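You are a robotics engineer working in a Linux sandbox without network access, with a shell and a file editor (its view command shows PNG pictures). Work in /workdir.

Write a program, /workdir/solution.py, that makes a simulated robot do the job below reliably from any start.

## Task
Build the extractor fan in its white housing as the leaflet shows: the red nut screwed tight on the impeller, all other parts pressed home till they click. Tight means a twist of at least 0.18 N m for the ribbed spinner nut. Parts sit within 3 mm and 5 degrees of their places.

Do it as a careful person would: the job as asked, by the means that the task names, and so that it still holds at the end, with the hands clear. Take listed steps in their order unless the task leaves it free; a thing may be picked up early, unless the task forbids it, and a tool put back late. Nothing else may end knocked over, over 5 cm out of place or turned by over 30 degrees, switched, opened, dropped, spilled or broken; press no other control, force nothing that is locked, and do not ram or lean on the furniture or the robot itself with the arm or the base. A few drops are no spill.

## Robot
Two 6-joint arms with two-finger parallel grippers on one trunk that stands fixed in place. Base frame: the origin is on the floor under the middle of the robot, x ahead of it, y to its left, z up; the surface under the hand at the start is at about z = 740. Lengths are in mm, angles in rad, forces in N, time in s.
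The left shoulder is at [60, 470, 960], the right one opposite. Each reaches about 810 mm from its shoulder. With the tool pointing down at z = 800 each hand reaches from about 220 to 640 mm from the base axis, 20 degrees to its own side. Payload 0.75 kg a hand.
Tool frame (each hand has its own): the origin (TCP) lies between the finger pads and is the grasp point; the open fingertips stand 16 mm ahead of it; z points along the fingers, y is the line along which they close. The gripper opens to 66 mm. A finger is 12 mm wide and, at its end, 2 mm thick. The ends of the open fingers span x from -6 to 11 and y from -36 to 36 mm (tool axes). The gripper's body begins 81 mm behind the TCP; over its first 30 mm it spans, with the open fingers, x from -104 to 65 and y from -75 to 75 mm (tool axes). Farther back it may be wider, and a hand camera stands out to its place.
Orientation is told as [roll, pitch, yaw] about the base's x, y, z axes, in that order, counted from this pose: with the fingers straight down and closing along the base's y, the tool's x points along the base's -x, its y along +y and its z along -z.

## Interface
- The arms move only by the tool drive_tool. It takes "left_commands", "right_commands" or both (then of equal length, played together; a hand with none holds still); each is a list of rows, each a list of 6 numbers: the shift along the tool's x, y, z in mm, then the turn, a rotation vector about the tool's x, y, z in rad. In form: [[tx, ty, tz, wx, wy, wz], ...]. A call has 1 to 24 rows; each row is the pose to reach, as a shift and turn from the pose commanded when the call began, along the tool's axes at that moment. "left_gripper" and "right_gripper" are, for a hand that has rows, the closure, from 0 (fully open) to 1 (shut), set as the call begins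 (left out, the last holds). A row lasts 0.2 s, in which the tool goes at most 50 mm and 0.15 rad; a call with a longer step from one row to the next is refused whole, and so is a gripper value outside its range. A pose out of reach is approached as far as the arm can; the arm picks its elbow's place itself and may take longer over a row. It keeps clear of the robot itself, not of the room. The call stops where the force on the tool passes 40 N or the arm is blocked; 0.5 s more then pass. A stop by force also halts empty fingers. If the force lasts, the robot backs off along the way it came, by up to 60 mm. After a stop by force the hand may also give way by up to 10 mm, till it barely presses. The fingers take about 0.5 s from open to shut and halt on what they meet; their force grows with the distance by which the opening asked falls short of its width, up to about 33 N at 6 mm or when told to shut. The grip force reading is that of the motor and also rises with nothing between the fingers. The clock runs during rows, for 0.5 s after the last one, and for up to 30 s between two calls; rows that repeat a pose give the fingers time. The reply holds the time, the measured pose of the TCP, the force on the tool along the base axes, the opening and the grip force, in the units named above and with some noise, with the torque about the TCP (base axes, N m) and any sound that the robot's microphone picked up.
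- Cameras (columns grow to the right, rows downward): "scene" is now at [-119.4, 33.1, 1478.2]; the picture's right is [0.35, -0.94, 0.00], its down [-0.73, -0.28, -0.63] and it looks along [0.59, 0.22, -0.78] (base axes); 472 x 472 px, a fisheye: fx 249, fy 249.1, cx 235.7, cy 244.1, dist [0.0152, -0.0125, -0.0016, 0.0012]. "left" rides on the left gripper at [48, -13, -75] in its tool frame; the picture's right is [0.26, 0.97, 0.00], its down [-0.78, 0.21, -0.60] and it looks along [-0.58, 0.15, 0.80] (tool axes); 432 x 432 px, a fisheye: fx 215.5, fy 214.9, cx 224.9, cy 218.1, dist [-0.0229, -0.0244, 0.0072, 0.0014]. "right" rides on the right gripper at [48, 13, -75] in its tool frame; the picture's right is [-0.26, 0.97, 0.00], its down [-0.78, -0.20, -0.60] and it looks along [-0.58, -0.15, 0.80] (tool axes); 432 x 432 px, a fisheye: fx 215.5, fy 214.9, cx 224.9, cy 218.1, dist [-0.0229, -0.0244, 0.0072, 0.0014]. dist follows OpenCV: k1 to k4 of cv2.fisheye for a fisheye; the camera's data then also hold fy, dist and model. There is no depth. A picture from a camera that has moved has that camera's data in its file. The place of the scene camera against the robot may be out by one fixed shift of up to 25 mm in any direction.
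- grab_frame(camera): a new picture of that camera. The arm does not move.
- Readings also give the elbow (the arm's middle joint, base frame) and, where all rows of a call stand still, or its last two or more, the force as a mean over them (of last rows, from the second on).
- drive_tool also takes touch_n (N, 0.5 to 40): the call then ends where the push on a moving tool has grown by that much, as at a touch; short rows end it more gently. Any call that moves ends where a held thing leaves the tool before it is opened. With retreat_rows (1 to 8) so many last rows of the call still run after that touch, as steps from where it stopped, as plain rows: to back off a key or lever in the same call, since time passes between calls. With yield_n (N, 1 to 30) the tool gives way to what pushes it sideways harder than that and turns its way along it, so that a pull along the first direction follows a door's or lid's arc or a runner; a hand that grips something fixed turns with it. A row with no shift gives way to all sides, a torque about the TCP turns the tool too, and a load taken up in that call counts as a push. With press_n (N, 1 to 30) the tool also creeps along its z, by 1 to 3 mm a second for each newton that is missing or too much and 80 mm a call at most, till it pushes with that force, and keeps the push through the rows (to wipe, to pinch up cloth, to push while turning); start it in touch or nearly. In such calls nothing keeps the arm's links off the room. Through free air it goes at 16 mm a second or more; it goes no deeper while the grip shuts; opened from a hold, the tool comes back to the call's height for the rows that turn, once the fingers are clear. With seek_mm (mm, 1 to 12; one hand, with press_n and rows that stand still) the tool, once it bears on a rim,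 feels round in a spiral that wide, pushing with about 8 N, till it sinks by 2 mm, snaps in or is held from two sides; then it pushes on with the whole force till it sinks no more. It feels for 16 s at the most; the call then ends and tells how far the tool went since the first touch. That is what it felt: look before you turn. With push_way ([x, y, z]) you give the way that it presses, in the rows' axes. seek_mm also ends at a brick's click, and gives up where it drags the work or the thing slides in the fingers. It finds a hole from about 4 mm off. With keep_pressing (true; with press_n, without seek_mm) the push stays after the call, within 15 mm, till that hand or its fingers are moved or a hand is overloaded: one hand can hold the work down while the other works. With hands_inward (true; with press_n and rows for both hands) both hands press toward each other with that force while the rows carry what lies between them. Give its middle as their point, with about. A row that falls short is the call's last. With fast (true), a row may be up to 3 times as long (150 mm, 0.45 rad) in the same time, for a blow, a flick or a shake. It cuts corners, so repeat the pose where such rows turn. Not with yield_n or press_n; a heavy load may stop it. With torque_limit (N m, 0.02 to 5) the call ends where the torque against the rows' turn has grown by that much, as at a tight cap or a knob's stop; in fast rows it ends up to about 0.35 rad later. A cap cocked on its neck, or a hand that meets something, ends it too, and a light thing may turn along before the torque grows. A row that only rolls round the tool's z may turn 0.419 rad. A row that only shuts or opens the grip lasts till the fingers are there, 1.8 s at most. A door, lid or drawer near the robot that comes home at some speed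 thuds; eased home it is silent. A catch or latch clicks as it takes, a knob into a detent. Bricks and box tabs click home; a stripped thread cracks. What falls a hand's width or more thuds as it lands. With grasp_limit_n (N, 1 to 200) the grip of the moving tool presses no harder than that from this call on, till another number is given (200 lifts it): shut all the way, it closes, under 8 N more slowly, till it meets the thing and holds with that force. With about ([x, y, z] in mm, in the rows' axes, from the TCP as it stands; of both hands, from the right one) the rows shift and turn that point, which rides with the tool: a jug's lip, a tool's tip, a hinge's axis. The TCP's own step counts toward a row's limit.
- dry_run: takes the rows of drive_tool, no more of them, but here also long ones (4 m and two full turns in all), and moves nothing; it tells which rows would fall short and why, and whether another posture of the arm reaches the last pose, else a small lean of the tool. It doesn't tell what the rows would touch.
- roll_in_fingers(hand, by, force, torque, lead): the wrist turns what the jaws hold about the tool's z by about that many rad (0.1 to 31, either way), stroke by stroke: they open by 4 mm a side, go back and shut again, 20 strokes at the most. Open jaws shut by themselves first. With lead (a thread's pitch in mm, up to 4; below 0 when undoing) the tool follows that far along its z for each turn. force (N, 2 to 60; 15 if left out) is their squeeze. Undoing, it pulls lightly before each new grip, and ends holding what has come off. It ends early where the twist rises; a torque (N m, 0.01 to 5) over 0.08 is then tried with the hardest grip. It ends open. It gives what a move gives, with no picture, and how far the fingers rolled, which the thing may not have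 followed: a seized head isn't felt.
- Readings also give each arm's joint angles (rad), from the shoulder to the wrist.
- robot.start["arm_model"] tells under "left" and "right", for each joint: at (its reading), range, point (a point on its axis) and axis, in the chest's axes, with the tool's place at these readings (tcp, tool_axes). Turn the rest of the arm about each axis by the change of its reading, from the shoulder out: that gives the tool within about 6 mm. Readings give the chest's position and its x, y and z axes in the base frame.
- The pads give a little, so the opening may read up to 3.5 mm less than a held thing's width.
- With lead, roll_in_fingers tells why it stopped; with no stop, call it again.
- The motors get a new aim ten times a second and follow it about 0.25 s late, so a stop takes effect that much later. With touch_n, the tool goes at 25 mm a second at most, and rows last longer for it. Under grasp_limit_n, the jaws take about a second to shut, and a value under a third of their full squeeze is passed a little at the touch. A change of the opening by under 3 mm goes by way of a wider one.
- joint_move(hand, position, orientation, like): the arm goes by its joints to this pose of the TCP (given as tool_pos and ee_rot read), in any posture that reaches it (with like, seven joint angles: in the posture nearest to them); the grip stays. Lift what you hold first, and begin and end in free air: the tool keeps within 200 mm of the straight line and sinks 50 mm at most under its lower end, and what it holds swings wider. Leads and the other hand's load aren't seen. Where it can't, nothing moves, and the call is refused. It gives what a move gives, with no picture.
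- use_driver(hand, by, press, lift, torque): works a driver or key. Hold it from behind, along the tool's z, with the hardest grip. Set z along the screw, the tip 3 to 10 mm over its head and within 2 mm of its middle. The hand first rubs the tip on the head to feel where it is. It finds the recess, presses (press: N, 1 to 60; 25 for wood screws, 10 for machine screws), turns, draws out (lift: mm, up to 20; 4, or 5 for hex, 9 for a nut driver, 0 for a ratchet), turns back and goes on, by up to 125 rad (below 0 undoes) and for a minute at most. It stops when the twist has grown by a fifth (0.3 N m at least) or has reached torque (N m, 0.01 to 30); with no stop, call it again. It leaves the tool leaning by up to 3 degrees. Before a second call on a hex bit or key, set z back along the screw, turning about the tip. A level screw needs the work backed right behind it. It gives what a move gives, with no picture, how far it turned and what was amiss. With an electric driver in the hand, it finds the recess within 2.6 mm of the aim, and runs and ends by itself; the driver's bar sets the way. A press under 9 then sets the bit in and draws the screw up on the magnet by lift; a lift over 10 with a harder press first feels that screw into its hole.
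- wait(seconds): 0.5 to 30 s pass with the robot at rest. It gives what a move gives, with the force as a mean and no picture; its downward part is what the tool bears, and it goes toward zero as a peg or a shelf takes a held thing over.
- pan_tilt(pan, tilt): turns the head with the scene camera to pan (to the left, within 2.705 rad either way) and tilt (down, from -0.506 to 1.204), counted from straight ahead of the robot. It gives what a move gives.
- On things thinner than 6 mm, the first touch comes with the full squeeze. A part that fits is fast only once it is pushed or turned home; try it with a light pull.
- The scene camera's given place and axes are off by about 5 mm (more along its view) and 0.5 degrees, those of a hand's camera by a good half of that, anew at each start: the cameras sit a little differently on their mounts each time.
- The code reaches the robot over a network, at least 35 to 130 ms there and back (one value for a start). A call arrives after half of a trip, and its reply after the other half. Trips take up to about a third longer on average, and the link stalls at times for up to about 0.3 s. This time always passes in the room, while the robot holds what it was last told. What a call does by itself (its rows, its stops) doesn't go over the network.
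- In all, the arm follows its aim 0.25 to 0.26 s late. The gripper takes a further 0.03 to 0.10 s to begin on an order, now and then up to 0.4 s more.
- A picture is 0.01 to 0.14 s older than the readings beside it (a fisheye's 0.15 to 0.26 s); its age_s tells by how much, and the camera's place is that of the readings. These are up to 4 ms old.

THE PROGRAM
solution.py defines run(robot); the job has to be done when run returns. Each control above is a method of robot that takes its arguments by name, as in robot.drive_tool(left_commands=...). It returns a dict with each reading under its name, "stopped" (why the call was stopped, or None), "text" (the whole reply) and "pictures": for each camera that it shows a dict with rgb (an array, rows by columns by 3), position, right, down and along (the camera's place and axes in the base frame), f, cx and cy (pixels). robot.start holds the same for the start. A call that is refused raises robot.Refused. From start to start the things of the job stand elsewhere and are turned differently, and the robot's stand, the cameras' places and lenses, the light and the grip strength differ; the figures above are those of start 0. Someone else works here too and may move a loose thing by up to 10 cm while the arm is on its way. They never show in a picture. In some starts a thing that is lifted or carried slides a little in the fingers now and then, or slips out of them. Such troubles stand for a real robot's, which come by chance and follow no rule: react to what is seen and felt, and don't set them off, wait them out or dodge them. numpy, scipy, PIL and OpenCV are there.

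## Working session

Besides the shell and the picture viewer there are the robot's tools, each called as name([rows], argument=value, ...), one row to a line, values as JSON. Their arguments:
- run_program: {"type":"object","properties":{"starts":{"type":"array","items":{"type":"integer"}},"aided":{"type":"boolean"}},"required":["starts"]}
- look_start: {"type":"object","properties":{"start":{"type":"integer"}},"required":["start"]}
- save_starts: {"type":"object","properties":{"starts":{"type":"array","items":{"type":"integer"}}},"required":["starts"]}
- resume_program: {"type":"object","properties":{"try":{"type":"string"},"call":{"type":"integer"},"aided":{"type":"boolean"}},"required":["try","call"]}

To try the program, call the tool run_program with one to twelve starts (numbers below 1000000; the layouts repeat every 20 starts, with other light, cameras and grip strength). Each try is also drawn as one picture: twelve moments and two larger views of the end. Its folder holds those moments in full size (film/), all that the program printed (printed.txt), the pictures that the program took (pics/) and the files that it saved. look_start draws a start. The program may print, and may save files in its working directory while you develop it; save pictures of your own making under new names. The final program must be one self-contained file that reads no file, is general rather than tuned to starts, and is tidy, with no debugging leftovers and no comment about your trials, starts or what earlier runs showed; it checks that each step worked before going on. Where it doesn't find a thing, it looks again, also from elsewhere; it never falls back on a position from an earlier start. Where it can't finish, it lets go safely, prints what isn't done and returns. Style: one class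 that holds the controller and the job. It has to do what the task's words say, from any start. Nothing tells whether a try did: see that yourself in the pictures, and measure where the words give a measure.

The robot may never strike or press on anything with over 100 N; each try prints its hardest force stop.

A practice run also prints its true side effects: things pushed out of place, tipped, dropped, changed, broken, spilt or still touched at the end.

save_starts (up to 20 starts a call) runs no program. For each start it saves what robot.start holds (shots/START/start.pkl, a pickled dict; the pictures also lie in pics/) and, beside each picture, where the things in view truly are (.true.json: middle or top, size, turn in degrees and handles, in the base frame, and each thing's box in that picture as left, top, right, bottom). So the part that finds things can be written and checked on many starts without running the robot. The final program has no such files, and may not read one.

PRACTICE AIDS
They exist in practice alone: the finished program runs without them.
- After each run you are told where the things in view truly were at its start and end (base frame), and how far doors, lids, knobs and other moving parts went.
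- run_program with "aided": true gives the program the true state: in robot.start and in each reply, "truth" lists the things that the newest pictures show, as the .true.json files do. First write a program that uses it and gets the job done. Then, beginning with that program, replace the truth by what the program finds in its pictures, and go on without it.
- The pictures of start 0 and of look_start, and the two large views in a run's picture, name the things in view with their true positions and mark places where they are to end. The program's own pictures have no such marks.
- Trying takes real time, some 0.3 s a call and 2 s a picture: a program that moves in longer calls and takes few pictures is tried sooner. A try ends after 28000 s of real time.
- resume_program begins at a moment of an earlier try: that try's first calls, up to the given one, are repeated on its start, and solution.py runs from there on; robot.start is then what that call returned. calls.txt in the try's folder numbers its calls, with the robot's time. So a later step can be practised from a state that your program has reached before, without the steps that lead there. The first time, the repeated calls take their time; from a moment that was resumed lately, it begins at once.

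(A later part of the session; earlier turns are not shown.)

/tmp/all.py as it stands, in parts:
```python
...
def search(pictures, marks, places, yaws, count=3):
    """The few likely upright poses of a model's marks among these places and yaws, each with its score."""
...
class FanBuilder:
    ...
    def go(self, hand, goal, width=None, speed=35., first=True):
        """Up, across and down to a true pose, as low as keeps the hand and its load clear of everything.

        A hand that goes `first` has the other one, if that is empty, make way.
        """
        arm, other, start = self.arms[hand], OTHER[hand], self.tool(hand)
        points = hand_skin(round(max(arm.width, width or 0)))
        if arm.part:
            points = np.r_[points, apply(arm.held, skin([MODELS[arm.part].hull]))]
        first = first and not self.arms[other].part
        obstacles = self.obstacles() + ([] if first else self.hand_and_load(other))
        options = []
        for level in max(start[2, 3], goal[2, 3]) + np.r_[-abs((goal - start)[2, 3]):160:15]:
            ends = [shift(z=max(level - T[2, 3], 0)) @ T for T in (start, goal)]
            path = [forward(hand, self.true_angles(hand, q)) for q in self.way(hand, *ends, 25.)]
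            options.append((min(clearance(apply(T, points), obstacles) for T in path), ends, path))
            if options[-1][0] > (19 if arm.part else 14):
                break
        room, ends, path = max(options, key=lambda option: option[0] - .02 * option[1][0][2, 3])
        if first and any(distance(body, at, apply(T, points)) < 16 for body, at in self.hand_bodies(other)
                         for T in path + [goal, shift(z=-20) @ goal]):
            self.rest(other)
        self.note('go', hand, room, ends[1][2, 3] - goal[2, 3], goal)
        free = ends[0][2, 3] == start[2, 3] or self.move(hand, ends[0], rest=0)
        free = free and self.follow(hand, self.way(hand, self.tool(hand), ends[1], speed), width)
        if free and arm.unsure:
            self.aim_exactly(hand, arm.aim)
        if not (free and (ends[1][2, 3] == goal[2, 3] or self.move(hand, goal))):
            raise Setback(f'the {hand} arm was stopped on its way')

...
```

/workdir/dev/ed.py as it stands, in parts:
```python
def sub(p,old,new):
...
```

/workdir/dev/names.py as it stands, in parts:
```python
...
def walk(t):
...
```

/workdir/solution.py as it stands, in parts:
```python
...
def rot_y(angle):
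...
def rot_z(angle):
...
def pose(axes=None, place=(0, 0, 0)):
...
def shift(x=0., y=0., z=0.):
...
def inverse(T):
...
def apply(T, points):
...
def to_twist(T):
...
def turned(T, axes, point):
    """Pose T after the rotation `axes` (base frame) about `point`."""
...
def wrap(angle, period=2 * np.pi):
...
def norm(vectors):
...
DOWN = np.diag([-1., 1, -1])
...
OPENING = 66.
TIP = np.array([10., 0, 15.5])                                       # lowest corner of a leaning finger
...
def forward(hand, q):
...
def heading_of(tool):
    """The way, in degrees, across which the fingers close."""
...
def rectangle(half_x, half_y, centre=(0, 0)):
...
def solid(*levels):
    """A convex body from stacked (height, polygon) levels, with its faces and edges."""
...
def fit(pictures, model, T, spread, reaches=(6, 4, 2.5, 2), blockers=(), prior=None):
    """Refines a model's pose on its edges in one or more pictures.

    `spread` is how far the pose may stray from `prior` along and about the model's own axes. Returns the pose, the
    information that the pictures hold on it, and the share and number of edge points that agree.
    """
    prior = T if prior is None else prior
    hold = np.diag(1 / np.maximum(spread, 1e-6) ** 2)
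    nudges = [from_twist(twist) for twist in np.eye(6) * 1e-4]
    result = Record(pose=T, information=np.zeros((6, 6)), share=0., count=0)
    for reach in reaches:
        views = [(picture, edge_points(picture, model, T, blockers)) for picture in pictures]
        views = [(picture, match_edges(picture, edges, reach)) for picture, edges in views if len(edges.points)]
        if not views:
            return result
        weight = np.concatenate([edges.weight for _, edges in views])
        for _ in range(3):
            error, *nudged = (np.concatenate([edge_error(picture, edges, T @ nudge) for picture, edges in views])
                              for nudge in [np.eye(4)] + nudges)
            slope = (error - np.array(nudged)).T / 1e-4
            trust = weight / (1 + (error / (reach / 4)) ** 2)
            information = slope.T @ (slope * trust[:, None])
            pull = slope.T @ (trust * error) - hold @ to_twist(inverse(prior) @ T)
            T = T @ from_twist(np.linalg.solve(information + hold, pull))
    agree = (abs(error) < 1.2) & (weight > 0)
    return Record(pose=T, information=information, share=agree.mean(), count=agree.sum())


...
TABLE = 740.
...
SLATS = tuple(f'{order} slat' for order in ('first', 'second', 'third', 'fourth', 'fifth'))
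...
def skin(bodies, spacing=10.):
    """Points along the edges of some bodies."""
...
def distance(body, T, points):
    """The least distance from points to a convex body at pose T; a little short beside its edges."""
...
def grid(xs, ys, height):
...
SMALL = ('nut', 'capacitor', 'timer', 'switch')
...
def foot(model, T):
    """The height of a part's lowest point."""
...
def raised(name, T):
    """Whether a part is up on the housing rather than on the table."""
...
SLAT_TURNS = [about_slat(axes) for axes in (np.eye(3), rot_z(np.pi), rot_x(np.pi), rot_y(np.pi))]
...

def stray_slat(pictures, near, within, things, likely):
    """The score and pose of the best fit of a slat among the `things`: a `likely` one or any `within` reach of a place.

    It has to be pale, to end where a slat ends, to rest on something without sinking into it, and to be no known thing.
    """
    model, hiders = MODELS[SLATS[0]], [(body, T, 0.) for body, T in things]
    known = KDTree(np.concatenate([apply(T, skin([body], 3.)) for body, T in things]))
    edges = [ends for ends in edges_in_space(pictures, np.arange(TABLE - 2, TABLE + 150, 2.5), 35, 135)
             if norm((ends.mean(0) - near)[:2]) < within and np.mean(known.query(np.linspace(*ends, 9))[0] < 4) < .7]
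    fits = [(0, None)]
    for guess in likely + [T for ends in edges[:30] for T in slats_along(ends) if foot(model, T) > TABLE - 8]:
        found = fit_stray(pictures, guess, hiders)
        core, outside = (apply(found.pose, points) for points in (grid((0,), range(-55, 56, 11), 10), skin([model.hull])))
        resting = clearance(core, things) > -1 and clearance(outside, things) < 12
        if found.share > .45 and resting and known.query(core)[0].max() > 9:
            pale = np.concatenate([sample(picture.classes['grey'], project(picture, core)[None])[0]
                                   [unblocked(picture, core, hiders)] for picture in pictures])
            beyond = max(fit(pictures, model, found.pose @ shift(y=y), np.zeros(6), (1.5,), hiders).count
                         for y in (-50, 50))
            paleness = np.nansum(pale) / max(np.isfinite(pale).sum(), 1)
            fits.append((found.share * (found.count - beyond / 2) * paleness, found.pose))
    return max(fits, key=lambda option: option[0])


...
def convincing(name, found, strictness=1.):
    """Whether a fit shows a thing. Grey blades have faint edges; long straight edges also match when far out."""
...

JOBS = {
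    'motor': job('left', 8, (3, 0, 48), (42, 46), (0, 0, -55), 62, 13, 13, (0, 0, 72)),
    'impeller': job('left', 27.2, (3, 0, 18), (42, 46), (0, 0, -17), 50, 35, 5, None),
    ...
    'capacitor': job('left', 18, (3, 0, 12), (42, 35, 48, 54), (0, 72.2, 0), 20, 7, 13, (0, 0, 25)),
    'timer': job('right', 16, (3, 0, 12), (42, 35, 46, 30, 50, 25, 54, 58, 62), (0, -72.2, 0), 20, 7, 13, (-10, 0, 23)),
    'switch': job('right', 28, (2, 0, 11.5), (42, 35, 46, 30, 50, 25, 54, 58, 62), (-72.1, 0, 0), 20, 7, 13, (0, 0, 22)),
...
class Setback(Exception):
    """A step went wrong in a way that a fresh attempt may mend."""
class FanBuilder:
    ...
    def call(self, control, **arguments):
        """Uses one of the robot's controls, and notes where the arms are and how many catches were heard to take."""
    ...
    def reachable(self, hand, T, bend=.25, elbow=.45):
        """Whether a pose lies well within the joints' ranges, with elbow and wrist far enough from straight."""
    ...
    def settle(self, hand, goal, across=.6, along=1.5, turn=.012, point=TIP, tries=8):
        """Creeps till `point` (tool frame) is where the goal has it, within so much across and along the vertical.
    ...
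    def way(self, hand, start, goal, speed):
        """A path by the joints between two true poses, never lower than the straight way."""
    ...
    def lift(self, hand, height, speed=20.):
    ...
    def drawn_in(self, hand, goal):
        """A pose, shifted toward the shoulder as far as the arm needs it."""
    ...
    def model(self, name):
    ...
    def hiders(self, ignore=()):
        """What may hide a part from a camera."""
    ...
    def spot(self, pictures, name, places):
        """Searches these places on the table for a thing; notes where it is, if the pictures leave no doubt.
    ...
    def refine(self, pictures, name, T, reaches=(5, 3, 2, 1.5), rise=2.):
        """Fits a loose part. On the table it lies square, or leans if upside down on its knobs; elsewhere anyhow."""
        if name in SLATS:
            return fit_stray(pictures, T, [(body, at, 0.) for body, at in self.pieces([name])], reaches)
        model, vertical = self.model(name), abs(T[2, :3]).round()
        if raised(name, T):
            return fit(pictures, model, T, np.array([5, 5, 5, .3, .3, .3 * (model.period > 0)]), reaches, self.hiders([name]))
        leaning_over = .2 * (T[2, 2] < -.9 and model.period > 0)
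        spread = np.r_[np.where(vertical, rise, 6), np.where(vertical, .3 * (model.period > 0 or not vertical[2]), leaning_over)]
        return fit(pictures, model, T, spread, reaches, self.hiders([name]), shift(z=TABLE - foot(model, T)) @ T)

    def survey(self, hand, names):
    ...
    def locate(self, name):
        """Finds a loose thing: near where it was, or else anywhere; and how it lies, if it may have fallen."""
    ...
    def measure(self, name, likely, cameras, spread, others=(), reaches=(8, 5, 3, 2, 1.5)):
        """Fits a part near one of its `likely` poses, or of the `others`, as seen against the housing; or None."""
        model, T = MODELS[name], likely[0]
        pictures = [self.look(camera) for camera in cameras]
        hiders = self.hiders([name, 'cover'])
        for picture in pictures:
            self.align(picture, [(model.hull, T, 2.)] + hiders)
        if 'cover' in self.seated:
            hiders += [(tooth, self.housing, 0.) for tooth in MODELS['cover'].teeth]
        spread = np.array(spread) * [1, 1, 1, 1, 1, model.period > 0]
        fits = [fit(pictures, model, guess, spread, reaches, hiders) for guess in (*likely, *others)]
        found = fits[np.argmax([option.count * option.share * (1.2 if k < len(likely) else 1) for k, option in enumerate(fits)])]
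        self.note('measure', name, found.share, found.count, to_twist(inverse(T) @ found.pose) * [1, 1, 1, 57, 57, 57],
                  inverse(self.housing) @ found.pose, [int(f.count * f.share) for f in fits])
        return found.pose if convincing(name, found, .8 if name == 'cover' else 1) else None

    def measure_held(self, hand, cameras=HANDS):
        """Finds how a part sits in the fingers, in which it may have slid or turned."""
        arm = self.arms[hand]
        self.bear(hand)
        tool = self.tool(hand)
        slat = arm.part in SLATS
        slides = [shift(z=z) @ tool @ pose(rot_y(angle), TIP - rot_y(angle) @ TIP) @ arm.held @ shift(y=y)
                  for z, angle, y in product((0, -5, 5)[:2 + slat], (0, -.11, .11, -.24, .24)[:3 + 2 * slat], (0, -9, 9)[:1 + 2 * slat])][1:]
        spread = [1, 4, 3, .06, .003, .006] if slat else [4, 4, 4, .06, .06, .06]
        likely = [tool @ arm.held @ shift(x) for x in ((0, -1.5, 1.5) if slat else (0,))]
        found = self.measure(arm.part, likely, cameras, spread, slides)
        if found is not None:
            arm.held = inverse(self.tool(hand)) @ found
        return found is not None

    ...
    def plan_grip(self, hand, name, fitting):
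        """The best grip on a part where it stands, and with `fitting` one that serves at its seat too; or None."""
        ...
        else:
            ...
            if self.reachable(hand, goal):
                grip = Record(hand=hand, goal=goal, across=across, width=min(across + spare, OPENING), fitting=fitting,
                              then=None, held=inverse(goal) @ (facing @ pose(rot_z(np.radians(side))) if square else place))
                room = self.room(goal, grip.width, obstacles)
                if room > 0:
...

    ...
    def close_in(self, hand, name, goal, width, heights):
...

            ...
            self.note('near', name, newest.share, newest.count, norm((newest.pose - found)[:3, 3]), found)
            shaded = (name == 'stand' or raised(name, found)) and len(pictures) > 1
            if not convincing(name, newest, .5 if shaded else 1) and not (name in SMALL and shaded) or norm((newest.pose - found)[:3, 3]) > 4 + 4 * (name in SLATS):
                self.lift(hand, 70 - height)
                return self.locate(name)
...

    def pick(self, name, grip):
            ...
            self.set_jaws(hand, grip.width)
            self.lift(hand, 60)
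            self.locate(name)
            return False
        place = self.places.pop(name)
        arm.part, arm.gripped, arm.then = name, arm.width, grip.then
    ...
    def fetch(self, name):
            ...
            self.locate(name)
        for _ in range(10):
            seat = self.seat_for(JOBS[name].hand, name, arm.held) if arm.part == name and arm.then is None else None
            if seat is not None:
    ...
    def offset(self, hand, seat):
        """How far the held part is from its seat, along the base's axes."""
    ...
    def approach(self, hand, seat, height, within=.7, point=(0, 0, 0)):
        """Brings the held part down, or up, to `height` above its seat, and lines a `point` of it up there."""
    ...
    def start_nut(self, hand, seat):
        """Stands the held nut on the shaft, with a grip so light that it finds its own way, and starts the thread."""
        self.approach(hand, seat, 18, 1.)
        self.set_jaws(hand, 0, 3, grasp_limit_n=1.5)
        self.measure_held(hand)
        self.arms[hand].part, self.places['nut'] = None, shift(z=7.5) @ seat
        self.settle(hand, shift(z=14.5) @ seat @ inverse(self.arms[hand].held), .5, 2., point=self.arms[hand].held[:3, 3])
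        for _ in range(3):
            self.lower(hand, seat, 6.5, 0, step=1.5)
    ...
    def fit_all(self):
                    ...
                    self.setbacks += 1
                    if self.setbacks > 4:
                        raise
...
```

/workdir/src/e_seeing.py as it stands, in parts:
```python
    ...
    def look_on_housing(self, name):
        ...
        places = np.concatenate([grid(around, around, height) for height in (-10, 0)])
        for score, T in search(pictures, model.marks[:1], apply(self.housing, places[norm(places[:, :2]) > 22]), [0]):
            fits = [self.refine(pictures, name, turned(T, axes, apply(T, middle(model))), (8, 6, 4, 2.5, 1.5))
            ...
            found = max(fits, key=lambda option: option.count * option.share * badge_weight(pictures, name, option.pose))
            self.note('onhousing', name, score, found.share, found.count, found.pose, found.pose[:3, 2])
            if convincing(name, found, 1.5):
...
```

```bash
cd /workdir && cat src/h_slats.py
```

```text
    # ------------------------------------------------------------ the slats

    def least_sway(self, hand, slat, held, elbow):
        """By how many degrees a held slat has to tip about its length for the hand to reach this place; or None."""
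        for sway in sorted(range(-20, 21, 2), key=abs):
            tool = tipped(slat, sway, 0, 10) @ inverse(held)
            if all(self.reachable(hand, shift(z=z) @ tool, elbow=elbow) for z in (0, 25)):
                return sway

    def slat_seat(self, hand):
        """The held slat's pose in its slots, tipped as far as the arm's reach demands."""
        arm = self.arms[hand]
        seat = self.housing @ shift(*JOBS[arm.part].seat)
        sway = self.least_sway(hand, tipped(seat, 0, DIP), arm.held, .53)
        return tipped(seat, 20 if sway is None else sway, 0)

    def slat_grips(self, name):
        """The grips with which a slat can be put in, each after its cost in tipping and stretching, cheapest first."""
        job, grips = JOBS[name], []
        seat = self.housing @ shift(*job.seat)
        for lean, along in product(job.leans, (0, 15, 30, 49)):
            held = slat_grip(lean, along)
            sway = self.least_sway(job.hand, seat, held, .55)
            if sway is not None:
                stretch = max(.92 - self.motor_angles(job.hand, tipped(seat, sway, 0) @ inverse(held))[2], 0)
                grips.append((abs(sway) + 25 * stretch + along / 12 + abs(lean - 48) / 20, held))
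        return sorted(grips, key=lambda grip: grip[0])

    def plan_slat(self, name):
        """The best grip on the next slat in the stand; or None."""
        hand, options = JOBS[name].hand, []
        notch = self.places['stand'] @ shift(NOTCHES[self.stock[0]], 0, 10)
        for (cost, held), start in product(self.slat_grips(name), turns(2, 2 * np.pi)):
            sway = self.least_sway(hand, notch @ start, held, .45)
            goal = tipped(notch @ start, sway or 0, 0, 14) @ inverse(held)
            if sway is not None and self.room(goal, 22, self.obstacles(['stand'])) > 12:
                options.append((cost + abs(sway) + abs(wrap(heading_of(goal) + 90, 360)) / 90,
                                Record(hand=hand, goal=goal, held=held, across=5, width=22, square=not sway, then=None)))
        return min(options, key=lambda option: option[0])[1] if options else None

    def lift_slat(self, name, grip):
        """Shuts the fingers on a slat and raises it; if they are askew to it, only lightly till it is free to turn."""
        hand, arm = grip.hand, self.arms[grip.hand]
        self.bear(hand, rest=0)
        self.set_jaws(hand, 0 if grip.square else grip.across - 1.5, 4, grasp_limit_n=200)
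        self.note('gripped', name, arm.width, to_twist(grip.held) * [1, 1, 1, 57, 57, 57], grip.square)
        self.places[name] = self.tool(hand) @ grip.held
        self.lift(hand, 30, 8)
        self.set_jaws(hand, 0, 2)
        if not -3 < arm.width - grip.across < 1:
            self.set_jaws(hand, grip.width)
            self.lift(hand, 30)
            raise Setback(f'the {name} did not come along')
        del self.places[name]
        arm.part, arm.gripped, arm.held, arm.then = name, arm.width, grip.held, grip.then

    def draw_slat(self, name):
        """Draws the next slat out of the stand, or finds that anew."""
        grip = 'stand' in self.places and self.plan_slat(name)
        if not grip:
            self.locate('stand')
        elif self.close_in(grip.hand, 'stand', grip.goal, grip.width, (80, 30, 6, 0)) is not None:
            self.stock = self.stock[1:]
            self.lift_slat(name, grip)

    def fetch_slat(self, name):
        """Gets a slat into the hand that puts it in: one that has got away, or else the next in the stand."""
        for _ in range(8):
            holder = next((hand for hand in HANDS if self.arms[hand].part), None)
            if holder == JOBS[name].hand and self.arms[holder].then is None:
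                return
            if holder:
                self.hand_over(holder)
            elif name in self.places:
                self.retrieve_slat(name)
            elif self.stock:
                self.draw_slat(name)
            else:
                self.find_slat(name)
        raise Setback(f'the {name} could not be picked up')

    def slat_ends(self, name, seat, cameras):
        """How high a slat's left and right ends stand over their places, or None if it isn't seen at its slots.

        A slat that is still held can only have turned about the grip.
        """
        hand = JOBS[name].hand
        arm = self.arms[hand]
        if arm.part:
            along = apply(inverse(arm.held), TIP)[1]
            pivot = pose(seat[:3, :3], apply(self.tool(hand) @ arm.held, [0, along, 0]))
            guesses = [tipped(pivot, 0, pitch) @ shift(y=-along) for pitch in (*range(-8, 9, 2), 11, 14, 17)]
            found = self.measure(name, guesses, cameras, [.6, 1.5, 1, .04, .003, .003], reaches=(5, 3, 2, 1.5))
        else:
            guesses = loose_in_slots(seat, (2, 6, 10, 14))
            found = self.measure(name, guesses[:1], cameras, [.6, 1.5, 2, .04, .003, .003], guesses[1:])
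        return None if found is None else apply(inverse(seat) @ found, [[0, 60, 0], [0, -60, 0]])[:, 2]

    def slat_is_down(self, name):
        self.rest('left')
        self.watch('right', self.places[name][:3, 3], [])
        ends = self.slat_ends(name, self.places[name], ['right'])
        return ends is not None and ends.max() < 4

    def dip_slat(self, hand, seat):
        """Dips the held slat's far end into its slot, and slides it on till the near end drops in too.

        A slat whose far end misses the slot turns in the fingers till it lies flat on the rim.
        """
        arm = self.arms[hand]
        rim, dipped = JOBS[arm.part].rim, tipped(seat, 0, DIP)
        for aside in (.5, -1, 2):
            start = shift(aside, 3.3) @ dipped
            self.approach(hand, start, rim + 6, point=(0, -60, 0))
            height = self.lower(hand, start, 5, 2.5, step=2.5)
            self.note('dipped', self.offset(hand, seat))
            if not rim - .7 < height < rim + 3:
                break
            arm.held = tipped(arm.held, 0, -DIP * ramp(height, rim + 3, rim + 1))
        if height > 5:
            self.step_to(hand, shift(z=height - 2) @ self.swung(hand, dipped, 2.5), 2.5)
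        self.sweep(hand, dipped, 2.5, 5, pull=12)

    def insert_slat(self, hand):
        """Brings the held slat into its slots, far enough for it to stay there when let go."""
        name = self.arms[hand].part
        job = JOBS[name]
        for out in (0, 0, 1.3, -1.3):
            self.present(hand, self.slat_seat(hand))
            seat = self.slat_seat(hand)
            aim = shift(x=out) @ seat
            self.dip_slat(hand, aim)
            for until, limit in ((4, job.limit), (1, job.limit + 3)):
                self.lower(hand, aim, until, limit, 2.5)
                self.bear(hand, 2.5)
                ends, offset = self.slat_ends(name, seat, [OTHER[hand]]), self.offset(hand, seat)
                self.note('ends', ends, offset[:3], np.degrees(self.arms[hand].q[2]))
                low, high = (offset[2], offset[2] + 7) if ends is None else sorted(ends)
                if low > -4 and high < job.rim - 2.5 and abs(offset[0]) < 4:
                    return
                if low <= -4 or high > job.rim - .5:
                    break
            self.lift(hand, 22 - min(low, 0), 5)
        raise Setback(f'the {name} did not go into its slots')

    def at_slots(self, name):
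        """Whether a slat, as last seen, stands in or on its own slots."""
        if name not in self.places:
            return False
        T = inverse(self.housing @ shift(*JOBS[name].seat)) @ self.places[name]
        return upright(T) and (abs(apply(T, [[0, 60, 0], [0, -60, 0]])) < [3, 69, 16]).all()

    def fit_slat(self, name):
        """Takes a slat to its slots, and sees to it that both of its ends are down in them."""
        job = JOBS[name]
        seat = self.housing @ shift(*job.seat)
        if name in self.places and not self.at_slots(name):
            self.find_slat(name)
        if self.at_slots(name):
            self.rest(job.hand)
            self.watch(OTHER[job.hand], seat[:3, 3], [])
        else:
            self.fetch_slat(name)
            self.insert_slat(job.hand)
            self.release(job.hand)
        ends = self.slat_ends(name, seat, HANDS)
        self.note('ends', ends)
        if ends is None:
            self.places[name] = pose(None, [*seat[:2, 3], TABLE])
            raise Setback(f'the {name} is not in its slots')
        self.places[name] = seat
        if ends.max() > job.rim - 3:
            self.press(name, 4., drag=9 * np.sign(ends[1] - ends[0]))
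            raise Setback(f'the {name} caught on the rim of a slot')

    # ------------------------------------------------------------ a slat that has got away

    def spot_slat(self, hand, near, distance, within, likely):
        """Looks at a place from three sides; gives the score and pose of what most seems to be a stray slat there.

        The pictures are lined up with each other on the stand or the cover.
        """
        pictures = [self.view(hand, near, distance, turn, range(lean, 55, 8), 30)
                    for turn, lean in ((-70, 26), (0, -6), (70, 26))]
        mark = min({'stand', 'cover'} & set(self.places), key=lambda name: norm(self.places[name][:3, 3] - near))
        for picture in pictures:
            seen = fit([picture], self.model(mark), self.places[mark], np.array([3, 3, 3, .01, .01, .03]), (9, 6, 4, 2.5, 1.5))
            self.note('mark', mark, seen.share, seen.count, to_twist(inverse(self.places[mark]) @ seen.pose) * [1, 1, 1, 57, 57, 57])
            if convincing(mark, seen, .8) and seen.count > 60:
                picture.pose = self.places[mark] @ inverse(seen.pose) @ picture.pose
            picture.classes = colour_classes(picture, TABLE)
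        score, found = stray_slat(pictures, near, within, self.pieces(), likely)
        self.note('stray', hand, near, score, found, None if found is None else found[:3, 2])
        return score, found

    def find_slat(self, name):
        """Looks for a slat where it dropped, then about the stand and the housing, and closely at what may be it."""
        last, stand = self.places.pop(name, self.housing), self.places.get('stand', shift(500, 300))
        likely = loose_in_slots(self.housing @ shift(*JOBS[name].seat), (2, 14))
        for hand, T in (('left', last), ('left', stand), ('right', self.housing), ('left', shift(640, 170)),
                        ('left', shift(420, 130)), ('right', shift(520, -150))):
            score, found = self.spot_slat(hand, np.r_[T[:2, 3], TABLE + 40], 270, 180, likely)
            if score > 35:
                score, found = self.spot_slat(hand, apply(found, [0, 0, 10]), 200, 70, [found])
            if score > 65:
                self.places[name] = found
                return
        raise Setback(f'the {name} was not found')

    def plan_retrieval(self, name):
        """A grip on a stray slat: one to put it in with, or else one from which it can be handed over; or None."""
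        job, place, things, options = JOBS[name], self.places[name], self.pieces(), []
        kinds = [(cost, job.hand, held, 5, None) for cost, held in self.slat_grips(name)]
        kinds += [(60 + 40 * (hand == job.hand) + abs(lean - 35) / 10 - along / 5, hand, slat_grip(lean, along, flat),
                   20 if flat else 5, place)
                  for hand, lean, along, flat in product(HANDS, (50, 40, 28, 15, 0), (48, 25, 0), (False, True))]
        slants = [(sway, 0) for sway in (0, 8, -8, 18, -18)]
        slants += [(0, askew) for askew in (15, -15, 30, -30, 42, -42) if foot(MODELS[name], place) < TABLE + 5]
        for (cost, hand, held, across, then), turn, (sway, askew) in product(kinds, SLAT_TURNS, slants):
            goal = tipped(place @ turn, sway, 0, 10) @ inverse(held)
            goal = turned(goal, rot_z(np.radians(askew)), apply(goal, [3, 0, 12]))
            if goal[2, 2] > -.35 or abs(goal[2, 1]) > .55 or not all(self.reachable(hand, shift(z=z) @ goal) for z in (0, 30)):
                continue
            if askew and clearance(apply(goal @ held, skin([MODELS[name].hull])), self.pieces([name])) < 1:
                continue
            for spare in (17, 9):
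                width = across + spare + abs(askew) * 3 // 4
                points = hand_skin(width)
                tips = np.concatenate([apply(shift(z=z) @ goal, points[points[:, 2] > -15]) for z in (0, 12)])
                room = min(clearance(tips, things), tips[:, 2].min() - TABLE,
                           clearance(apply(goal, points[points[:, 2] <= -15]), things) - 7)
                if room > -1:
                    options.append((cost + abs(sway) + abs(askew) / 2 - 3 * min(room, 4) - spare,
                                    Record(hand=hand, goal=goal, held=held, across=across, width=width, square=not sway,
                                           then=None if then is None else place @ turn)))
        return next((grip for _, grip in sorted(options, key=lambda option: option[0])
                     if grip.then is None or self.plan_handover(grip.hand, name, grip.held)), None)

    def retrieve_slat(self, name):
        """Picks up a stray slat; if the hands can't get at it yet, it is left to be the last."""
        grip = self.plan_retrieval(name)
        self.note('retrieval', grip and (grip.hand, grip.across, grip.width, grip.square, grip.then is None, _fmt(grip.goal)))
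        if not grip and self.stock and SLATS[-1] not in self.places:
            self.places[SLATS[-1]] = self.places.pop(name)
        elif not grip:
            self.find_slat(name)
        else:
            goal = self.close_in(grip.hand, name, grip.goal, grip.width, (70, 30, 6, 0))
            if goal is not None:
                if grip.across > 5:
                    self.move(grip.hand, shift(z=-2) @ goal, force=1.)
                self.lift_slat(name, grip)

    def plan_handover(self, giver, name, held):
        """A slat's pose in the air, and the grips of both hands on it there; or None."""
        taker, obstacles = OTHER[giver], self.obstacles([name])
        if taker == JOBS[name].hand:
            grips = [grip for _, grip in self.slat_grips(name)]
        else:
            grips = [slat_grip(lean, 48) @ SLAT_TURNS[1] for lean in (55, 45)]
        stances = sorted(product(range(-60, 61, 15), (0, 20, -20), (0, 20, -20)), key=lambda angles: norm(angles))
        slats = [tipped(pose(rot_z(np.radians(yaw)), [410, 0, 910]), roll, pitch) for roll, pitch, yaw in stances]
        offers = [(slat, held @ turn) for slat, turn in product(slats, SLAT_TURNS)
                  if (slat @ inverse(held @ turn))[2, 2] < -.3 and self.reachable(giver, slat @ inverse(held @ turn), .4)]
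        for taken, (slat, given) in product(grips, offers):
            tool, goals = slat @ inverse(given), [slat @ shift(z=z) @ inverse(taken) for z in (0, 25, 50)]
            if all(self.reachable(taker, goal, .4) for goal in goals) and self.room(tool, 44, obstacles) > 20:
                others = obstacles + [(body, tool) for body in finger_bodies(44) + HAND_BODIES]
                if all(self.room(goal, 32, others) > 14 for goal in goals):
                    return Record(slat=slat, given=given, taken=taken)

    def hand_over(self, giver):
        """Passes the held slat to the other hand, which sees where it is; or, failing that, puts it down."""
        taker, arm = OTHER[giver], self.arms[giver]
        name, other = arm.part, self.arms[taker]
        plan = self.plan_handover(giver, name, arm.held)
        if not plan:
            return self.put_down(giver)
        self.rest(taker)
        self.go(giver, plan.slat @ inverse(plan.given), speed=25)
        self.bear(giver)
        slat, pictures = self.tool(giver) @ plan.given, []
        self.go(taker, slat @ shift(z=50) @ inverse(plan.taken), 32, first=False)
        for height in (25, 0):
            pictures.append(self.look(taker))
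            guesses = [tipped(shift(z=z) @ slat, 0, pitch) @ shift(y=y)
                       for z, pitch, y in product((0, -5, 5), (0, -7, 7), (0, -8, 8))]
            seen = max((fit_stray(pictures, guess, []) for guess in guesses), key=lambda found: found.count * found.share)
            self.note('offered', seen.share, seen.count, to_twist(inverse(slat) @ seen.pose) * [1, 1, 1, 57, 57, 57])
            slat = seen.pose
            if not convincing(name, seen):
                break
            self.move(taker, slat @ shift(z=height) @ inverse(plan.taken), 10)
        if convincing(name, seen) and self.settle(taker, slat @ inverse(plan.taken), 1., 1., .02) < 3:
            self.bear(taker, rest=0)
            self.set_jaws(taker, 0, 4, grasp_limit_n=200)
        self.note('taken', other.width)
        if 2 < other.width < 6:
            arm.part, leaving = None, giver
            other.part, other.gripped, other.held, other.then = name, other.width, plan.taken, None
        else:
            leaving = taker
        self.set_jaws(leaving, 44 if leaving == giver else 32)
        self.move(leaving, self.tool(leaving) @ shift(z=-70))
        self.rest(leaving)
        if arm.part:
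            self.put_down(giver)
```

```bash
cd /workdir && cat dev/ed.py && cp -r src bak/src_079 && cat > dev/x.py <<'EOF'
from ed import *
sub(F, """            shaded = (name == 'stand' or raised(name, found)) and len(pictures) > 1
            if not convincing(name, newest, .5 if shaded else 1) and not (name in SMALL and shaded) or norm((newest.pose - found)[:3, 3]) > 4 + 4 * (name in SLATS):
""", """            shaded = len(pictures) > 1 and (name == 'stand' or raised(name, found))
            moved = norm((newest.pose - found)[:3, 3]) > (8 if name in SLATS else 4)
            if moved or not convincing(name, newest, .5 if shaded else 1):
""")
sub(F, """            self.lift(hand, 60)
            self.locate(name)
            return False
""", """            self.lift(hand, 60)
            raise Setback(f'the fingers missed the {name}')
""")
sub(F, """        for _ in range(10):
            seat = self.seat_for""", """        for _ in range(8):
            seat = self.seat_for""")
sub(I, "if self.setbacks > 4:", "if self.setbacks > 5:")
sub(E, """        if raised(name, T):
            return fit(pictures, model, T, np.array([5, 5, 5, .3, .3, .3 * (model.period > 0)]), reaches, self.hiders([name]))
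        leaning_over = .2 * (T[2, 2] < -.9 and model.period > 0)
        spread = np.r_[np.where(vertical, rise, 6), np.where(vertical, .3 * (model.period > 0 or not vertical[2]), leaning_over)]
        return fit(pictures, model, T, spread, reaches, self.hiders([name]), shift(z=TABLE - foot(model, T)) @ T)
""", """        hiders = self.hiders([name])
        if raised(name, T):
            return fit(pictures, model, T, np.array([5, 5, 5, .3, .3, .3 * (model.period > 0)]), reaches, hiders)
        turning, leaning_over = .3 * (model.period > 0 or not vertical[2]), .2 * (T[2, 2] < -.9 and model.period > 0)
        spread = np.r_[np.where(vertical, rise, 6), np.where(vertical, turning, leaning_over)]
        return fit(pictures, model, T, spread, reaches, hiders, shift(z=TABLE - foot(model, T)) @ T)
""")
sub(E, """        found = fits[np.argmax([option.count * option.share * (1.2 if k < len(likely) else 1) for k, option in enumerate(fits)])]
""", """        favour = [1.2] * len(likely) + [1] * len(others)
        found = fits[np.argmax([option.count * option.share * weight for option, weight in zip(fits, favour)])]
""")
sub(E, """        slides = [shift(z=z) @ tool @ pose(rot_y(angle), TIP - rot_y(angle) @ TIP) @ arm.held @ shift(y=y)
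                  for z, angle, y in product((0, -5, 5)[:2 + slat], (0, -.11, .11, -.24, .24)[:3 + 2 * slat], (0, -9, 9)[:1 + 2 * slat])][1:]
""", """        slips = ((0, -5, 5), (0, -.11, .11, -.24, .24), (0, -9, 9)) if slat else ((0, -5), (0, -.11, .11), (0,))
        slides = [shift(z=z) @ tool @ turned(arm.held, rot_y(angle), TIP) @ shift(y=y)
                  for z, angle, y in product(*slips)][1:]
""")
EOF
cd dev && python3 x.py; cd .. && python3 final.py && awk 'length>120{print FILENAME": "FNR": "length}' solution.py | wc -l && awk 'length>120{print FNR": "$0}' solution.py
```

```text
def sub(p,old,new):
    s=open(p).read(); assert old in s,(p,old); open(p,'w').write(s.replace(old,new,1))
def cut(p,a,b,new):
    s=open(p).read(); i=s.index(a); j=s.index(b,i) if b else len(s); open(p,'w').write(s[:i]+new+s[j:])
A,B,C,D,E,F,G,H,I=['/workdir/src/'+n+'.py' for n in 'a_geometry b_vision c_models d_control e_seeing f_handling g_job h_slats i_build'.split()]
2186 lines
21
552:     """How far points stay from the obstacles, the robot's base and the table, to which they may come a little nearer."""
575:     """A convex part of one colour, with `knobs` on it; `period` is the turn after which it looks the same, 0 if round."""
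652:     body = solid(*[(height, rectangle(2.5 - bevel, 63.5 - bevel)) for height, bevel in ((0, 1), (1, 0), (19, 0), (20, 1))])
775:         core, outside = (apply(found.pose, points) for points in (grid((0,), range(-55, 56, 11), 10), skin([model.hull])))
788:     """Over 1 where pictures that face a part's top show its knobs or its disc, under 1 where they show its plain colour."""
820:     'switch': job('right', 28, (2, 0, 11.5), (42, 35, 46, 30, 50, 25, 54, 58, 62), (-72.1, 0, 0), 20, 7, 13, (0, 0, 22)),
948:             reply = self.call('joint_move', hand=hand, position=T[:3, 3].tolist(), like=self.reply[hand + '_joint angles'],
1127:             return np.array([s.whiten @ to_twist(inverse(forward(s.hand, q + arms[s.hand][0]) @ arms[s.hand][1] @ s.seen)
1197:             found = max(fits, key=lambda option: option.count * option.share * badge_weight(pictures, name, option.pose))
1230:         """A picture of a place from `nearest` mm or as much more as the hand needs, `turn` degrees off the arm's way."""
1233:         goals = [T for T in goals if self.reachable(hand, T) and len(leans) > 1] + [self.drawn_in(hand, T) for T in goals]
1259:             found = max(fits, key=lambda option: option.count * option.share * badge_weight(pictures, name, option.pose))
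1355:                               then=None, held=inverse(goal) @ (facing @ pose(rot_z(np.radians(side))) if square else place))
1521:         return [spot for spot in spots if min(distance(body, T, spot[None] + [0, 0, 10]) for body, T in obstacles) > needed]
1631:             if self.offset(hand, seat)[2] < (3.5 if name == 'impeller' else entered + (3 if self.catches > catches else 1)):
1775:         self.settle(hand, shift(z=14.5) @ seat @ inverse(self.arms[hand].held), .5, 2., point=self.arms[hand].held[:3, 3])
1860:                                 Record(hand=hand, goal=goal, held=held, across=5, width=22, square=not sway, then=None)))
2005:             seen = fit([picture], self.model(mark), self.places[mark], np.array([3, 3, 3, .01, .01, .03]), (9, 6, 4, 2.5, 1.5))
2038:             if goal[2, 2] > -.35 or abs(goal[2, 1]) > .55 or not all(self.reachable(hand, shift(z=z) @ goal) for z in (0, 30)):
2079:                   if (slat @ inverse(held @ turn))[2, 2] < -.3 and self.reachable(giver, slat @ inverse(held @ turn), .4)]
2103:             seen = max((fit_stray(pictures, guess, []) for guess in guesses), key=lambda found: found.count * found.share)
```

```bash
cd /workdir && cat > dev/x.py <<'EOF'
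from ed import *
sub(B, "share=0., count=0)", "share=0., count=0, merit=0.)")
sub(B, "    return Record(pose=T, information=information, share=agree.mean(), count=agree.sum())",
       "    share, count = agree.mean(), agree.sum()\n    return Record(pose=T, information=information, share=share, count=count, merit=share * count)")
sub(B, "and the share and number of edge points that agree.", "the share and number of edge points that agree, and their product.")
sub(C, '"""How far points stay from the obstacles, the robot\'s base and the table, to which they may come a little nearer."""',
       '"""How far points stay from the obstacles, the robot\'s base and the table, which they may come a little nearer."""')
sub(C, '"""A convex part of one colour, with `knobs` on it; `period` is the turn after which it looks the same, 0 if round."""',
       '"""A convex part of one colour with `knobs` on it. It looks the same after a turn of `period`; 0 if round."""')
sub(C, "    body = solid(*[(height, rectangle(2.5 - bevel, 63.5 - bevel)) for height, bevel in ((0, 1), (1, 0), (19, 0), (20, 1))])",
       "    body = solid(*[(height, rectangle(2.5 - bevel, 63.5 - bevel))\n                   for height, bevel in ((0, 1), (1, 0), (19, 0), (20, 1))])")
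sub(C, "        core, outside = (apply(found.pose, points) for points in (grid((0,), range(-55, 56, 11), 10), skin([model.hull])))",
       "        core, outside = apply(found.pose, grid((0,), range(-55, 56, 11), 10)), apply(found.pose, skin([model.hull]))")
sub(C, '"""Over 1 where pictures that face a part\'s top show its knobs or its disc, under 1 where they show its plain colour."""',
       '"""Over 1 where pictures that face a part\'s top show its knobs or disc, under 1 where they show plain colour."""')
sub(C, "JOBS = {\n", "ANY_LEAN = (42, 35, 46, 30, 50, 25, 54, 58, 62)\nJOBS = {\n")
sub(C, "(3, 0, 12), (42, 35, 46, 30, 50, 25, 54, 58, 62)", "(3, 0, 12), ANY_LEAN")
sub(C, "(2, 0, 11.5), (42, 35, 46, 30, 50, 25, 54, 58, 62)", "(2, 0, 11.5), ANY_LEAN")
sub(D, """            reply = self.call('joint_move', hand=hand, position=T[:3, 3].tolist(), like=self.reply[hand + '_joint angles'],
                              orientation=Rotation.from_matrix(T[:3, :3] @ DOWN).as_euler('xyz').tolist())
""", """            reply = self.call('joint_move', hand=hand, position=T[:3, 3].tolist(),
                              orientation=Rotation.from_matrix(T[:3, :3] @ DOWN).as_euler('xyz').tolist(),
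                              like=self.reply[hand + '_joint angles'])
""")
sub(E, """            return np.array([s.whiten @ to_twist(inverse(forward(s.hand, q + arms[s.hand][0]) @ arms[s.hand][1] @ s.seen)
                                                 @ housing) for s, q in zip(self.sightings, sagged)])
""", """            seen = [forward(s.hand, q + arms[s.hand][0]) @ arms[s.hand][1] @ s.seen
                    for s, q in zip(self.sightings, sagged)]
            return np.array([s.whiten @ to_twist(inverse(T) @ housing) for s, T in zip(self.sightings, seen)])
""")
for _ in range(2):
    sub(E, "key=lambda option: option.count * option.share * badge_weight", "key=lambda option: option.merit * badge_weight")
sub(E, "[option.count * option.share * weight for", "[option.merit * weight for")
sub(E, '"""A picture of a place from `nearest` mm or as much more as the hand needs, `turn` degrees off the arm\'s way."""',
       '"""A picture of a place from `nearest` mm, or farther if need be, `turn` degrees off the arm\'s direction."""')
sub(E, "        goals = [T for T in goals if self.reachable(hand, T) and len(leans) > 1] + [self.drawn_in(hand, T) for T in goals]\n",
       "        direct = [T for T in goals if self.reachable(hand, T)] if len(leans) > 1 else []\n        goals = direct + [self.drawn_in(hand, T) for T in goals]\n")
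sub(F, """                grip = Record(hand=hand, goal=goal, across=across, width=min(across + spare, OPENING), fitting=fitting,
                              then=None, held=inverse(goal) @ (facing @ pose(rot_z(np.radians(side))) if square else place))
""", """                held = inverse(goal) @ (facing @ pose(rot_z(np.radians(side))) if square else place)
                grip = Record(hand=hand, goal=goal, held=held, across=across, width=min(across + spare, OPENING),
                              fitting=fitting, then=None)
""")
sub(F, "        return [spot for spot in spots if min(distance(body, T, spot[None] + [0, 0, 10]) for body, T in obstacles) > needed]",
       "        return [spot for spot in spots\n                if min(distance(body, T, spot[None] + [0, 0, 10]) for body, T in obstacles) > needed]")
sub(F, """            if self.offset(hand, seat)[2] < (3.5 if name == 'impeller' else entered + (3 if self.catches > catches else 1)):
""", """            deep_enough = 3.5 if name == 'impeller' else entered + (3 if self.catches > catches else 1)
            if self.offset(hand, seat)[2] < deep_enough:
""")
sub(G, """        self.approach(hand, seat, 18, 1.)
""", """        arm = self.arms[hand]
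        self.approach(hand, seat, 18, 1.)
""")
sub(G, """        self.arms[hand].part, self.places['nut'] = None, shift(z=7.5) @ seat
        self.settle(hand, shift(z=14.5) @ seat @ inverse(self.arms[hand].held), .5, 2., point=self.arms[hand].held[:3, 3])
""", """        arm.part, self.places['nut'] = None, shift(z=7.5) @ seat
        self.settle(hand, shift(z=14.5) @ seat @ inverse(arm.held), .5, 2., point=arm.held[:3, 3])
""")
sub(H, """                options.append((cost + abs(sway) + abs(wrap(heading_of(goal) + 90, 360)) / 90,
                                Record(hand=hand, goal=goal, held=held, across=5, width=22, square=not sway, then=None)))
""", """                grip = Record(hand=hand, goal=goal, held=held, across=5, width=22, square=not sway, then=None)
                options.append((cost + abs(sway) + abs(wrap(heading_of(goal) + 90, 360)) / 90, grip))
""")
sub(H, """            seen = fit([picture], self.model(mark), self.places[mark], np.array([3, 3, 3, .01, .01, .03]), (9, 6, 4, 2.5, 1.5))
""", """            seen = fit([picture], self.model(mark), self.places[mark], np.array([3, 3, 3, .01, .01, .03]),
                       (9, 6, 4, 2.5, 1.5))
""")
sub(H, """            if goal[2, 2] > -.35 or abs(goal[2, 1]) > .55 or not all(self.reachable(hand, shift(z=z) @ goal) for z in (0, 30)):
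""", """            from_above = goal[2, 2] <= -.35 and abs(goal[2, 1]) <= .55
            if not (from_above and all(self.reachable(hand, shift(z=z) @ goal) for z in (0, 30))):
""")
sub(H, """        offers = [(slat, held @ turn) for slat, turn in product(slats, SLAT_TURNS)
                  if (slat @ inverse(held @ turn))[2, 2] < -.3 and self.reachable(giver, slat @ inverse(held @ turn), .4)]
""", """        offers = [(slat, given) for slat, given in product(slats, [held @ turn for turn in SLAT_TURNS])
                  if (slat @ inverse(given))[2, 2] < -.3 and self.reachable(giver, slat @ inverse(given), .4)]
""")
sub(H, "for guess in guesses), key=lambda found: found.count * found.share)", "for guess in guesses), key=lambda found: found.merit)")
sub(C, '''    """A part\'s''' if False else "def stray_slat(", "def stray_slat(")
EOF
cd dev && python3 x.py; cd .. && python3 final.py && awk 'length>120{print FNR": "$0}' solution.py; cat > dev/lint.py <<'EOF'
import ast,builtins,collections
src=open('/workdir/solution.py').read(); t=ast.parse(src)
names=collections.Counter(n.id for n in ast.walk(t) if isinstance(n,ast.Name) and isinstance(n.ctx,ast.Load))
attrs=collections.Counter(n.attr for n in ast.walk(t) if isinstance(n,ast.Attribute) and isinstance(n.ctx,ast.Load))
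top=set()
for n in t.body:
    if isinstance(n,(ast.FunctionDef,ast.ClassDef)): top.add(n.name)
    elif isinstance(n,ast.Assign): top|={x.id for tt in n.targets for x in ast.walk(tt) if isinstance(x,ast.Name)}
    elif isinstance(n,(ast.Import,ast.ImportFrom)): top|={(a.asname or a.name) for a in n.names}
print('unused top',[n for n in top if not names[n]])
meth=set()
for c in t.body:
    if isinstance(c,ast.ClassDef):
        meth|={f.name for f in c.body if isinstance(f,ast.FunctionDef)}
print('unused meth',[m for m in meth if not attrs[m]])
sattr={n.attr for n in ast.walk(t) if isinstance(n,ast.Attribute) and isinstance(n.ctx,ast.Store)}
print('unknown self',{n.attr for n in ast.walk(t) if isinstance(n,ast.Attribute) and isinstance(n.value,ast.Name) and n.value.id=='self'}-meth-sattr)
def check(f):
    st={n.id for n in ast.walk(f) if isinstance(n,ast.Name) and isinstance(n.ctx,(ast.Store,))}
    st|={a.arg for n in ast.walk(f) if isinstance(n,ast.arguments) for a in n.args+n.kwonlyargs+[x for x in (n.vararg,n.kwarg) if x]}
    st|={n.name for n in ast.walk(f) if isinstance(n,ast.FunctionDef) and n is not f}|{n.name for n in ast.walk(f) if isinstance(n,ast.ExceptHandler) and n.name}
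    ld={n.id for n in ast.walk(f) if isinstance(n,ast.Name) and isinstance(n.ctx,ast.Load)}
    u=st-ld-{'_','self'}; m=ld-st-top-set(dir(builtins))
    if u or m: print(f.name,'unused',u,'undefined',m)
for n in t.body:
    if isinstance(n,ast.FunctionDef): check(n)
    if isinstance(n,ast.ClassDef):
        for f in n.body:
            if isinstance(f,ast.FunctionDef): check(f)
kw={k.arg for n in ast.walk(t) if isinstance(n,ast.Call) and getattr(n.func,'id','')=='Record' for k in n.keywords}
print('unused fields',[k for k in kw|sattr if not attrs[k]])
EOF
python3 dev/lint.py; python3 -c "import solution"
```

```text
2198 lines
unused top []
unused meth ['__init__']
unknown self set()
go unused {'room'} undefined set()
look_on_housing unused {'score'} undefined set()
unused fields ['told']
```

```bash
cd /workdir && grep -n "told" src/*.py dev/hooks.py dev/lib.py | head; cat > dev/x.py <<'EOF'
from ed import *
sub(D, "        room, ends, path = max(options,", "        _, ends, path = max(options,")
sub(D, "self.note('go', hand, room, ends", "self.note('go', hand, _, ends")
sub(E, "        for score, T in search(pictures, model.marks[:1]", "        for _, T in search(pictures, model.marks[:1]")
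sub(E, "self.note('onhousing', name, score,", "self.note('onhousing', name, _,")
EOF
cd dev && python3 x.py; cd ..; cat dev/hooks.py | head -80
```

```text
src/b_vision.py:7:    told = pose(left @ right, data['position'])
src/b_vision.py:9:                  centre=np.array([data['cx'], data['cy']]), dist=np.array(data['dist']), told=told, pose=told,
dev/lib.py:47:    x=dict(x0); free=list(x) if free is None else free; pics=[Record(**vars(p)) for p in pics]; told=[p.pose.copy() for p in pics]; T0=T.copy()
dev/lib.py:64:        cur=np.r_[[x[k]-x0[k] for k in free],to_twist(inverse(T0)@T),np.concatenate([to_twist(inverse(a)@p.pose)[3:] for a,p in zip(told,pics)])]

import sys as _sys, pickle as _pickle, traceback as _tb, time as _time, base64 as _b64
np.set_printoptions(precision=2,suppress=True,linewidth=220,legacy='1.25')
_LOG=open('log.txt','w'); _PICS=[]
def _fmt(a):
    if isinstance(a,np.ndarray) and a.shape==(4,4): return 'T'+str(np.round(np.r_[a[:3,3],np.degrees(to_twist(a)[3:])],1))
    if isinstance(a,(float,np.floating)): return '%.2f'%a
    return str(a).replace('\n','')
def _state(b): return {k:v for k,v in vars(b).items() if k not in('robot','reply')}
def _note(self,*a):
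    if a[0]=='picture':
        p=a[1]; p.index=len(_PICS); _PICS.append(p); p.tools={h:self.tool(h) for h in HANDS}; p.places=dict(self.places); p.held={h:(x.part,x.held) for h,x in self.arms.items()}; a=('picture',p.index,p.hand)
    if a[0]=='checkpoint':
        self.call('wait',seconds=.5); _pickle.dump((self.robot.n,_state(self)),open('ck_%s.pkl'%a[1],'wb'))
    _LOG.write('%.1f c%d '%(self.reply['time'],getattr(self.robot,'n',0))+' '.join(_fmt(x) for x in a)+'\n'); _LOG.flush()
FanBuilder.note=_note
class _Count:
    def __init__(s,r): s._r=r; s.n=0; s.start=r.start; s.Refused=r.Refused; s.replies=[]; s.last=r.start
    def __getattr__(s,k):
        f=getattr(s._r,k)
        def g(**kw):
            r=f(**kw); s.n+=1
            s.replies.append((k,kw,{a:b for a,b in r.items() if a!='pictures'}))
            if k=='drive_tool':
                for h in HANDS:
                    if h+'_commands' not in kw and norm(np.array(r[h+'_tool_pos'])-s.last[h+'_tool_pos'])>4: _LOG.write('   c%d !! BUMP %s %s\n'%(s.n,h,np.array(r[h+'_tool_pos'])-s.last[h+'_tool_pos']))
            if 'left_tool_pos' in r: s.last=r
            extra=[l for l in r['text'].split('\n') if not any(l.startswith(w) for w in ('left','right','time','chest','head','taken','stops so','waited'))]
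            if extra: _LOG.write('   c%d !! %s\n'%(s.n,' | '.join(extra)[:300]))
            if k=='grab_frame': s.last_truth=r.get('truth')
            if k=='grab_frame' and r.get('truth'):
                T=r['truth']['things'] if isinstance(r['truth'],dict) else r['truth']
                now={(t['name'],*t['centre'],t['yaw'],t['tilt']) for t in T}; new=now-getattr(_Count,'seen',set()); _Count.seen=now|getattr(_Count,'seen',set())
                if new and s.n>8: _LOG.write('   truth '+'; '.join('%s %d %d %d y%d t%d'%((t[0].replace('fan ','').replace(' module','').replace('ribbed spinner ','').replace('grille ',''),)+t[1:]) for t in sorted(new))+'\n')
            return r
        return g
def _dump(b):
    pics=[{k:(v.astype(np.uint8) if k=='rgb' else None if k=='classes' else v) for k,v in vars(p).items() if not k.startswith('_')} for p in _PICS]
    _pickle.dump(dict(pics=pics,replies=b.robot.replies,state=_state(b)),open('dump.pkl','wb'))
def run(robot):
    b=FanBuilder(_Count(robot))
    if _RESUME:
        _Count.seen={(t['name'],*t['centre'],t['yaw'],t['tilt']) for t in robot.start.get('truth') or []}
        b.robot.n,st=_pickle.loads(_b64.b64decode(_RESUME)); st.pop("sounds",0); b.__dict__.update(st); b.take_reading(robot.start)
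    try: experiment(b)
    except Exception: _LOG.write(' '.join('%s:%d'%(f.name,f.lineno) for f in _tb.extract_tb(_sys.exc_info()[2]))+' Error '+repr(_sys.exc_info()[1])+'\n'); print(_tb.format_exc()[-120:])
    _LOG.flush(); _dump(b)
def _nut(b,h='right'):
    T={t['name']:t for t in b.robot.grab_frame(camera=h).get('truth') or []}
    g=lambda n:T[n]['yaw'] if n in T else float('nan')
    n,m,i=g('ribbed spinner nut'),g('fan motor'),g('fan impeller')
    return 'n%.0f m%.0f i%.0f D%.0f z%s'%(n,m,i,(n-m+180)%360-180,T.get('ribbed spinner nut',{}).get('foot_top_z',[0])[0])
```

```bash
cd /workdir && cat > dev/x.py <<'EOF'
from ed import *
sub(B, """    told = pose(left @ right, data['position'])
""", "")
sub(B, """dist=np.array(data['dist']), told=told, pose=told,
                  blockers=[], classes=None)""", """dist=np.array(data['dist']),
                  pose=pose(left @ right, data['position']), blockers=[], classes=None)""")
EOF
cd dev && python3 x.py; cd ..; python3 final.py && python3 dev/lint.py && python3 -c "import solution" && cp solution.py bak/final_080.py
```

```text
2197 lines
unused top []
unused meth ['__init__']
unknown self set()
unused fields []
```

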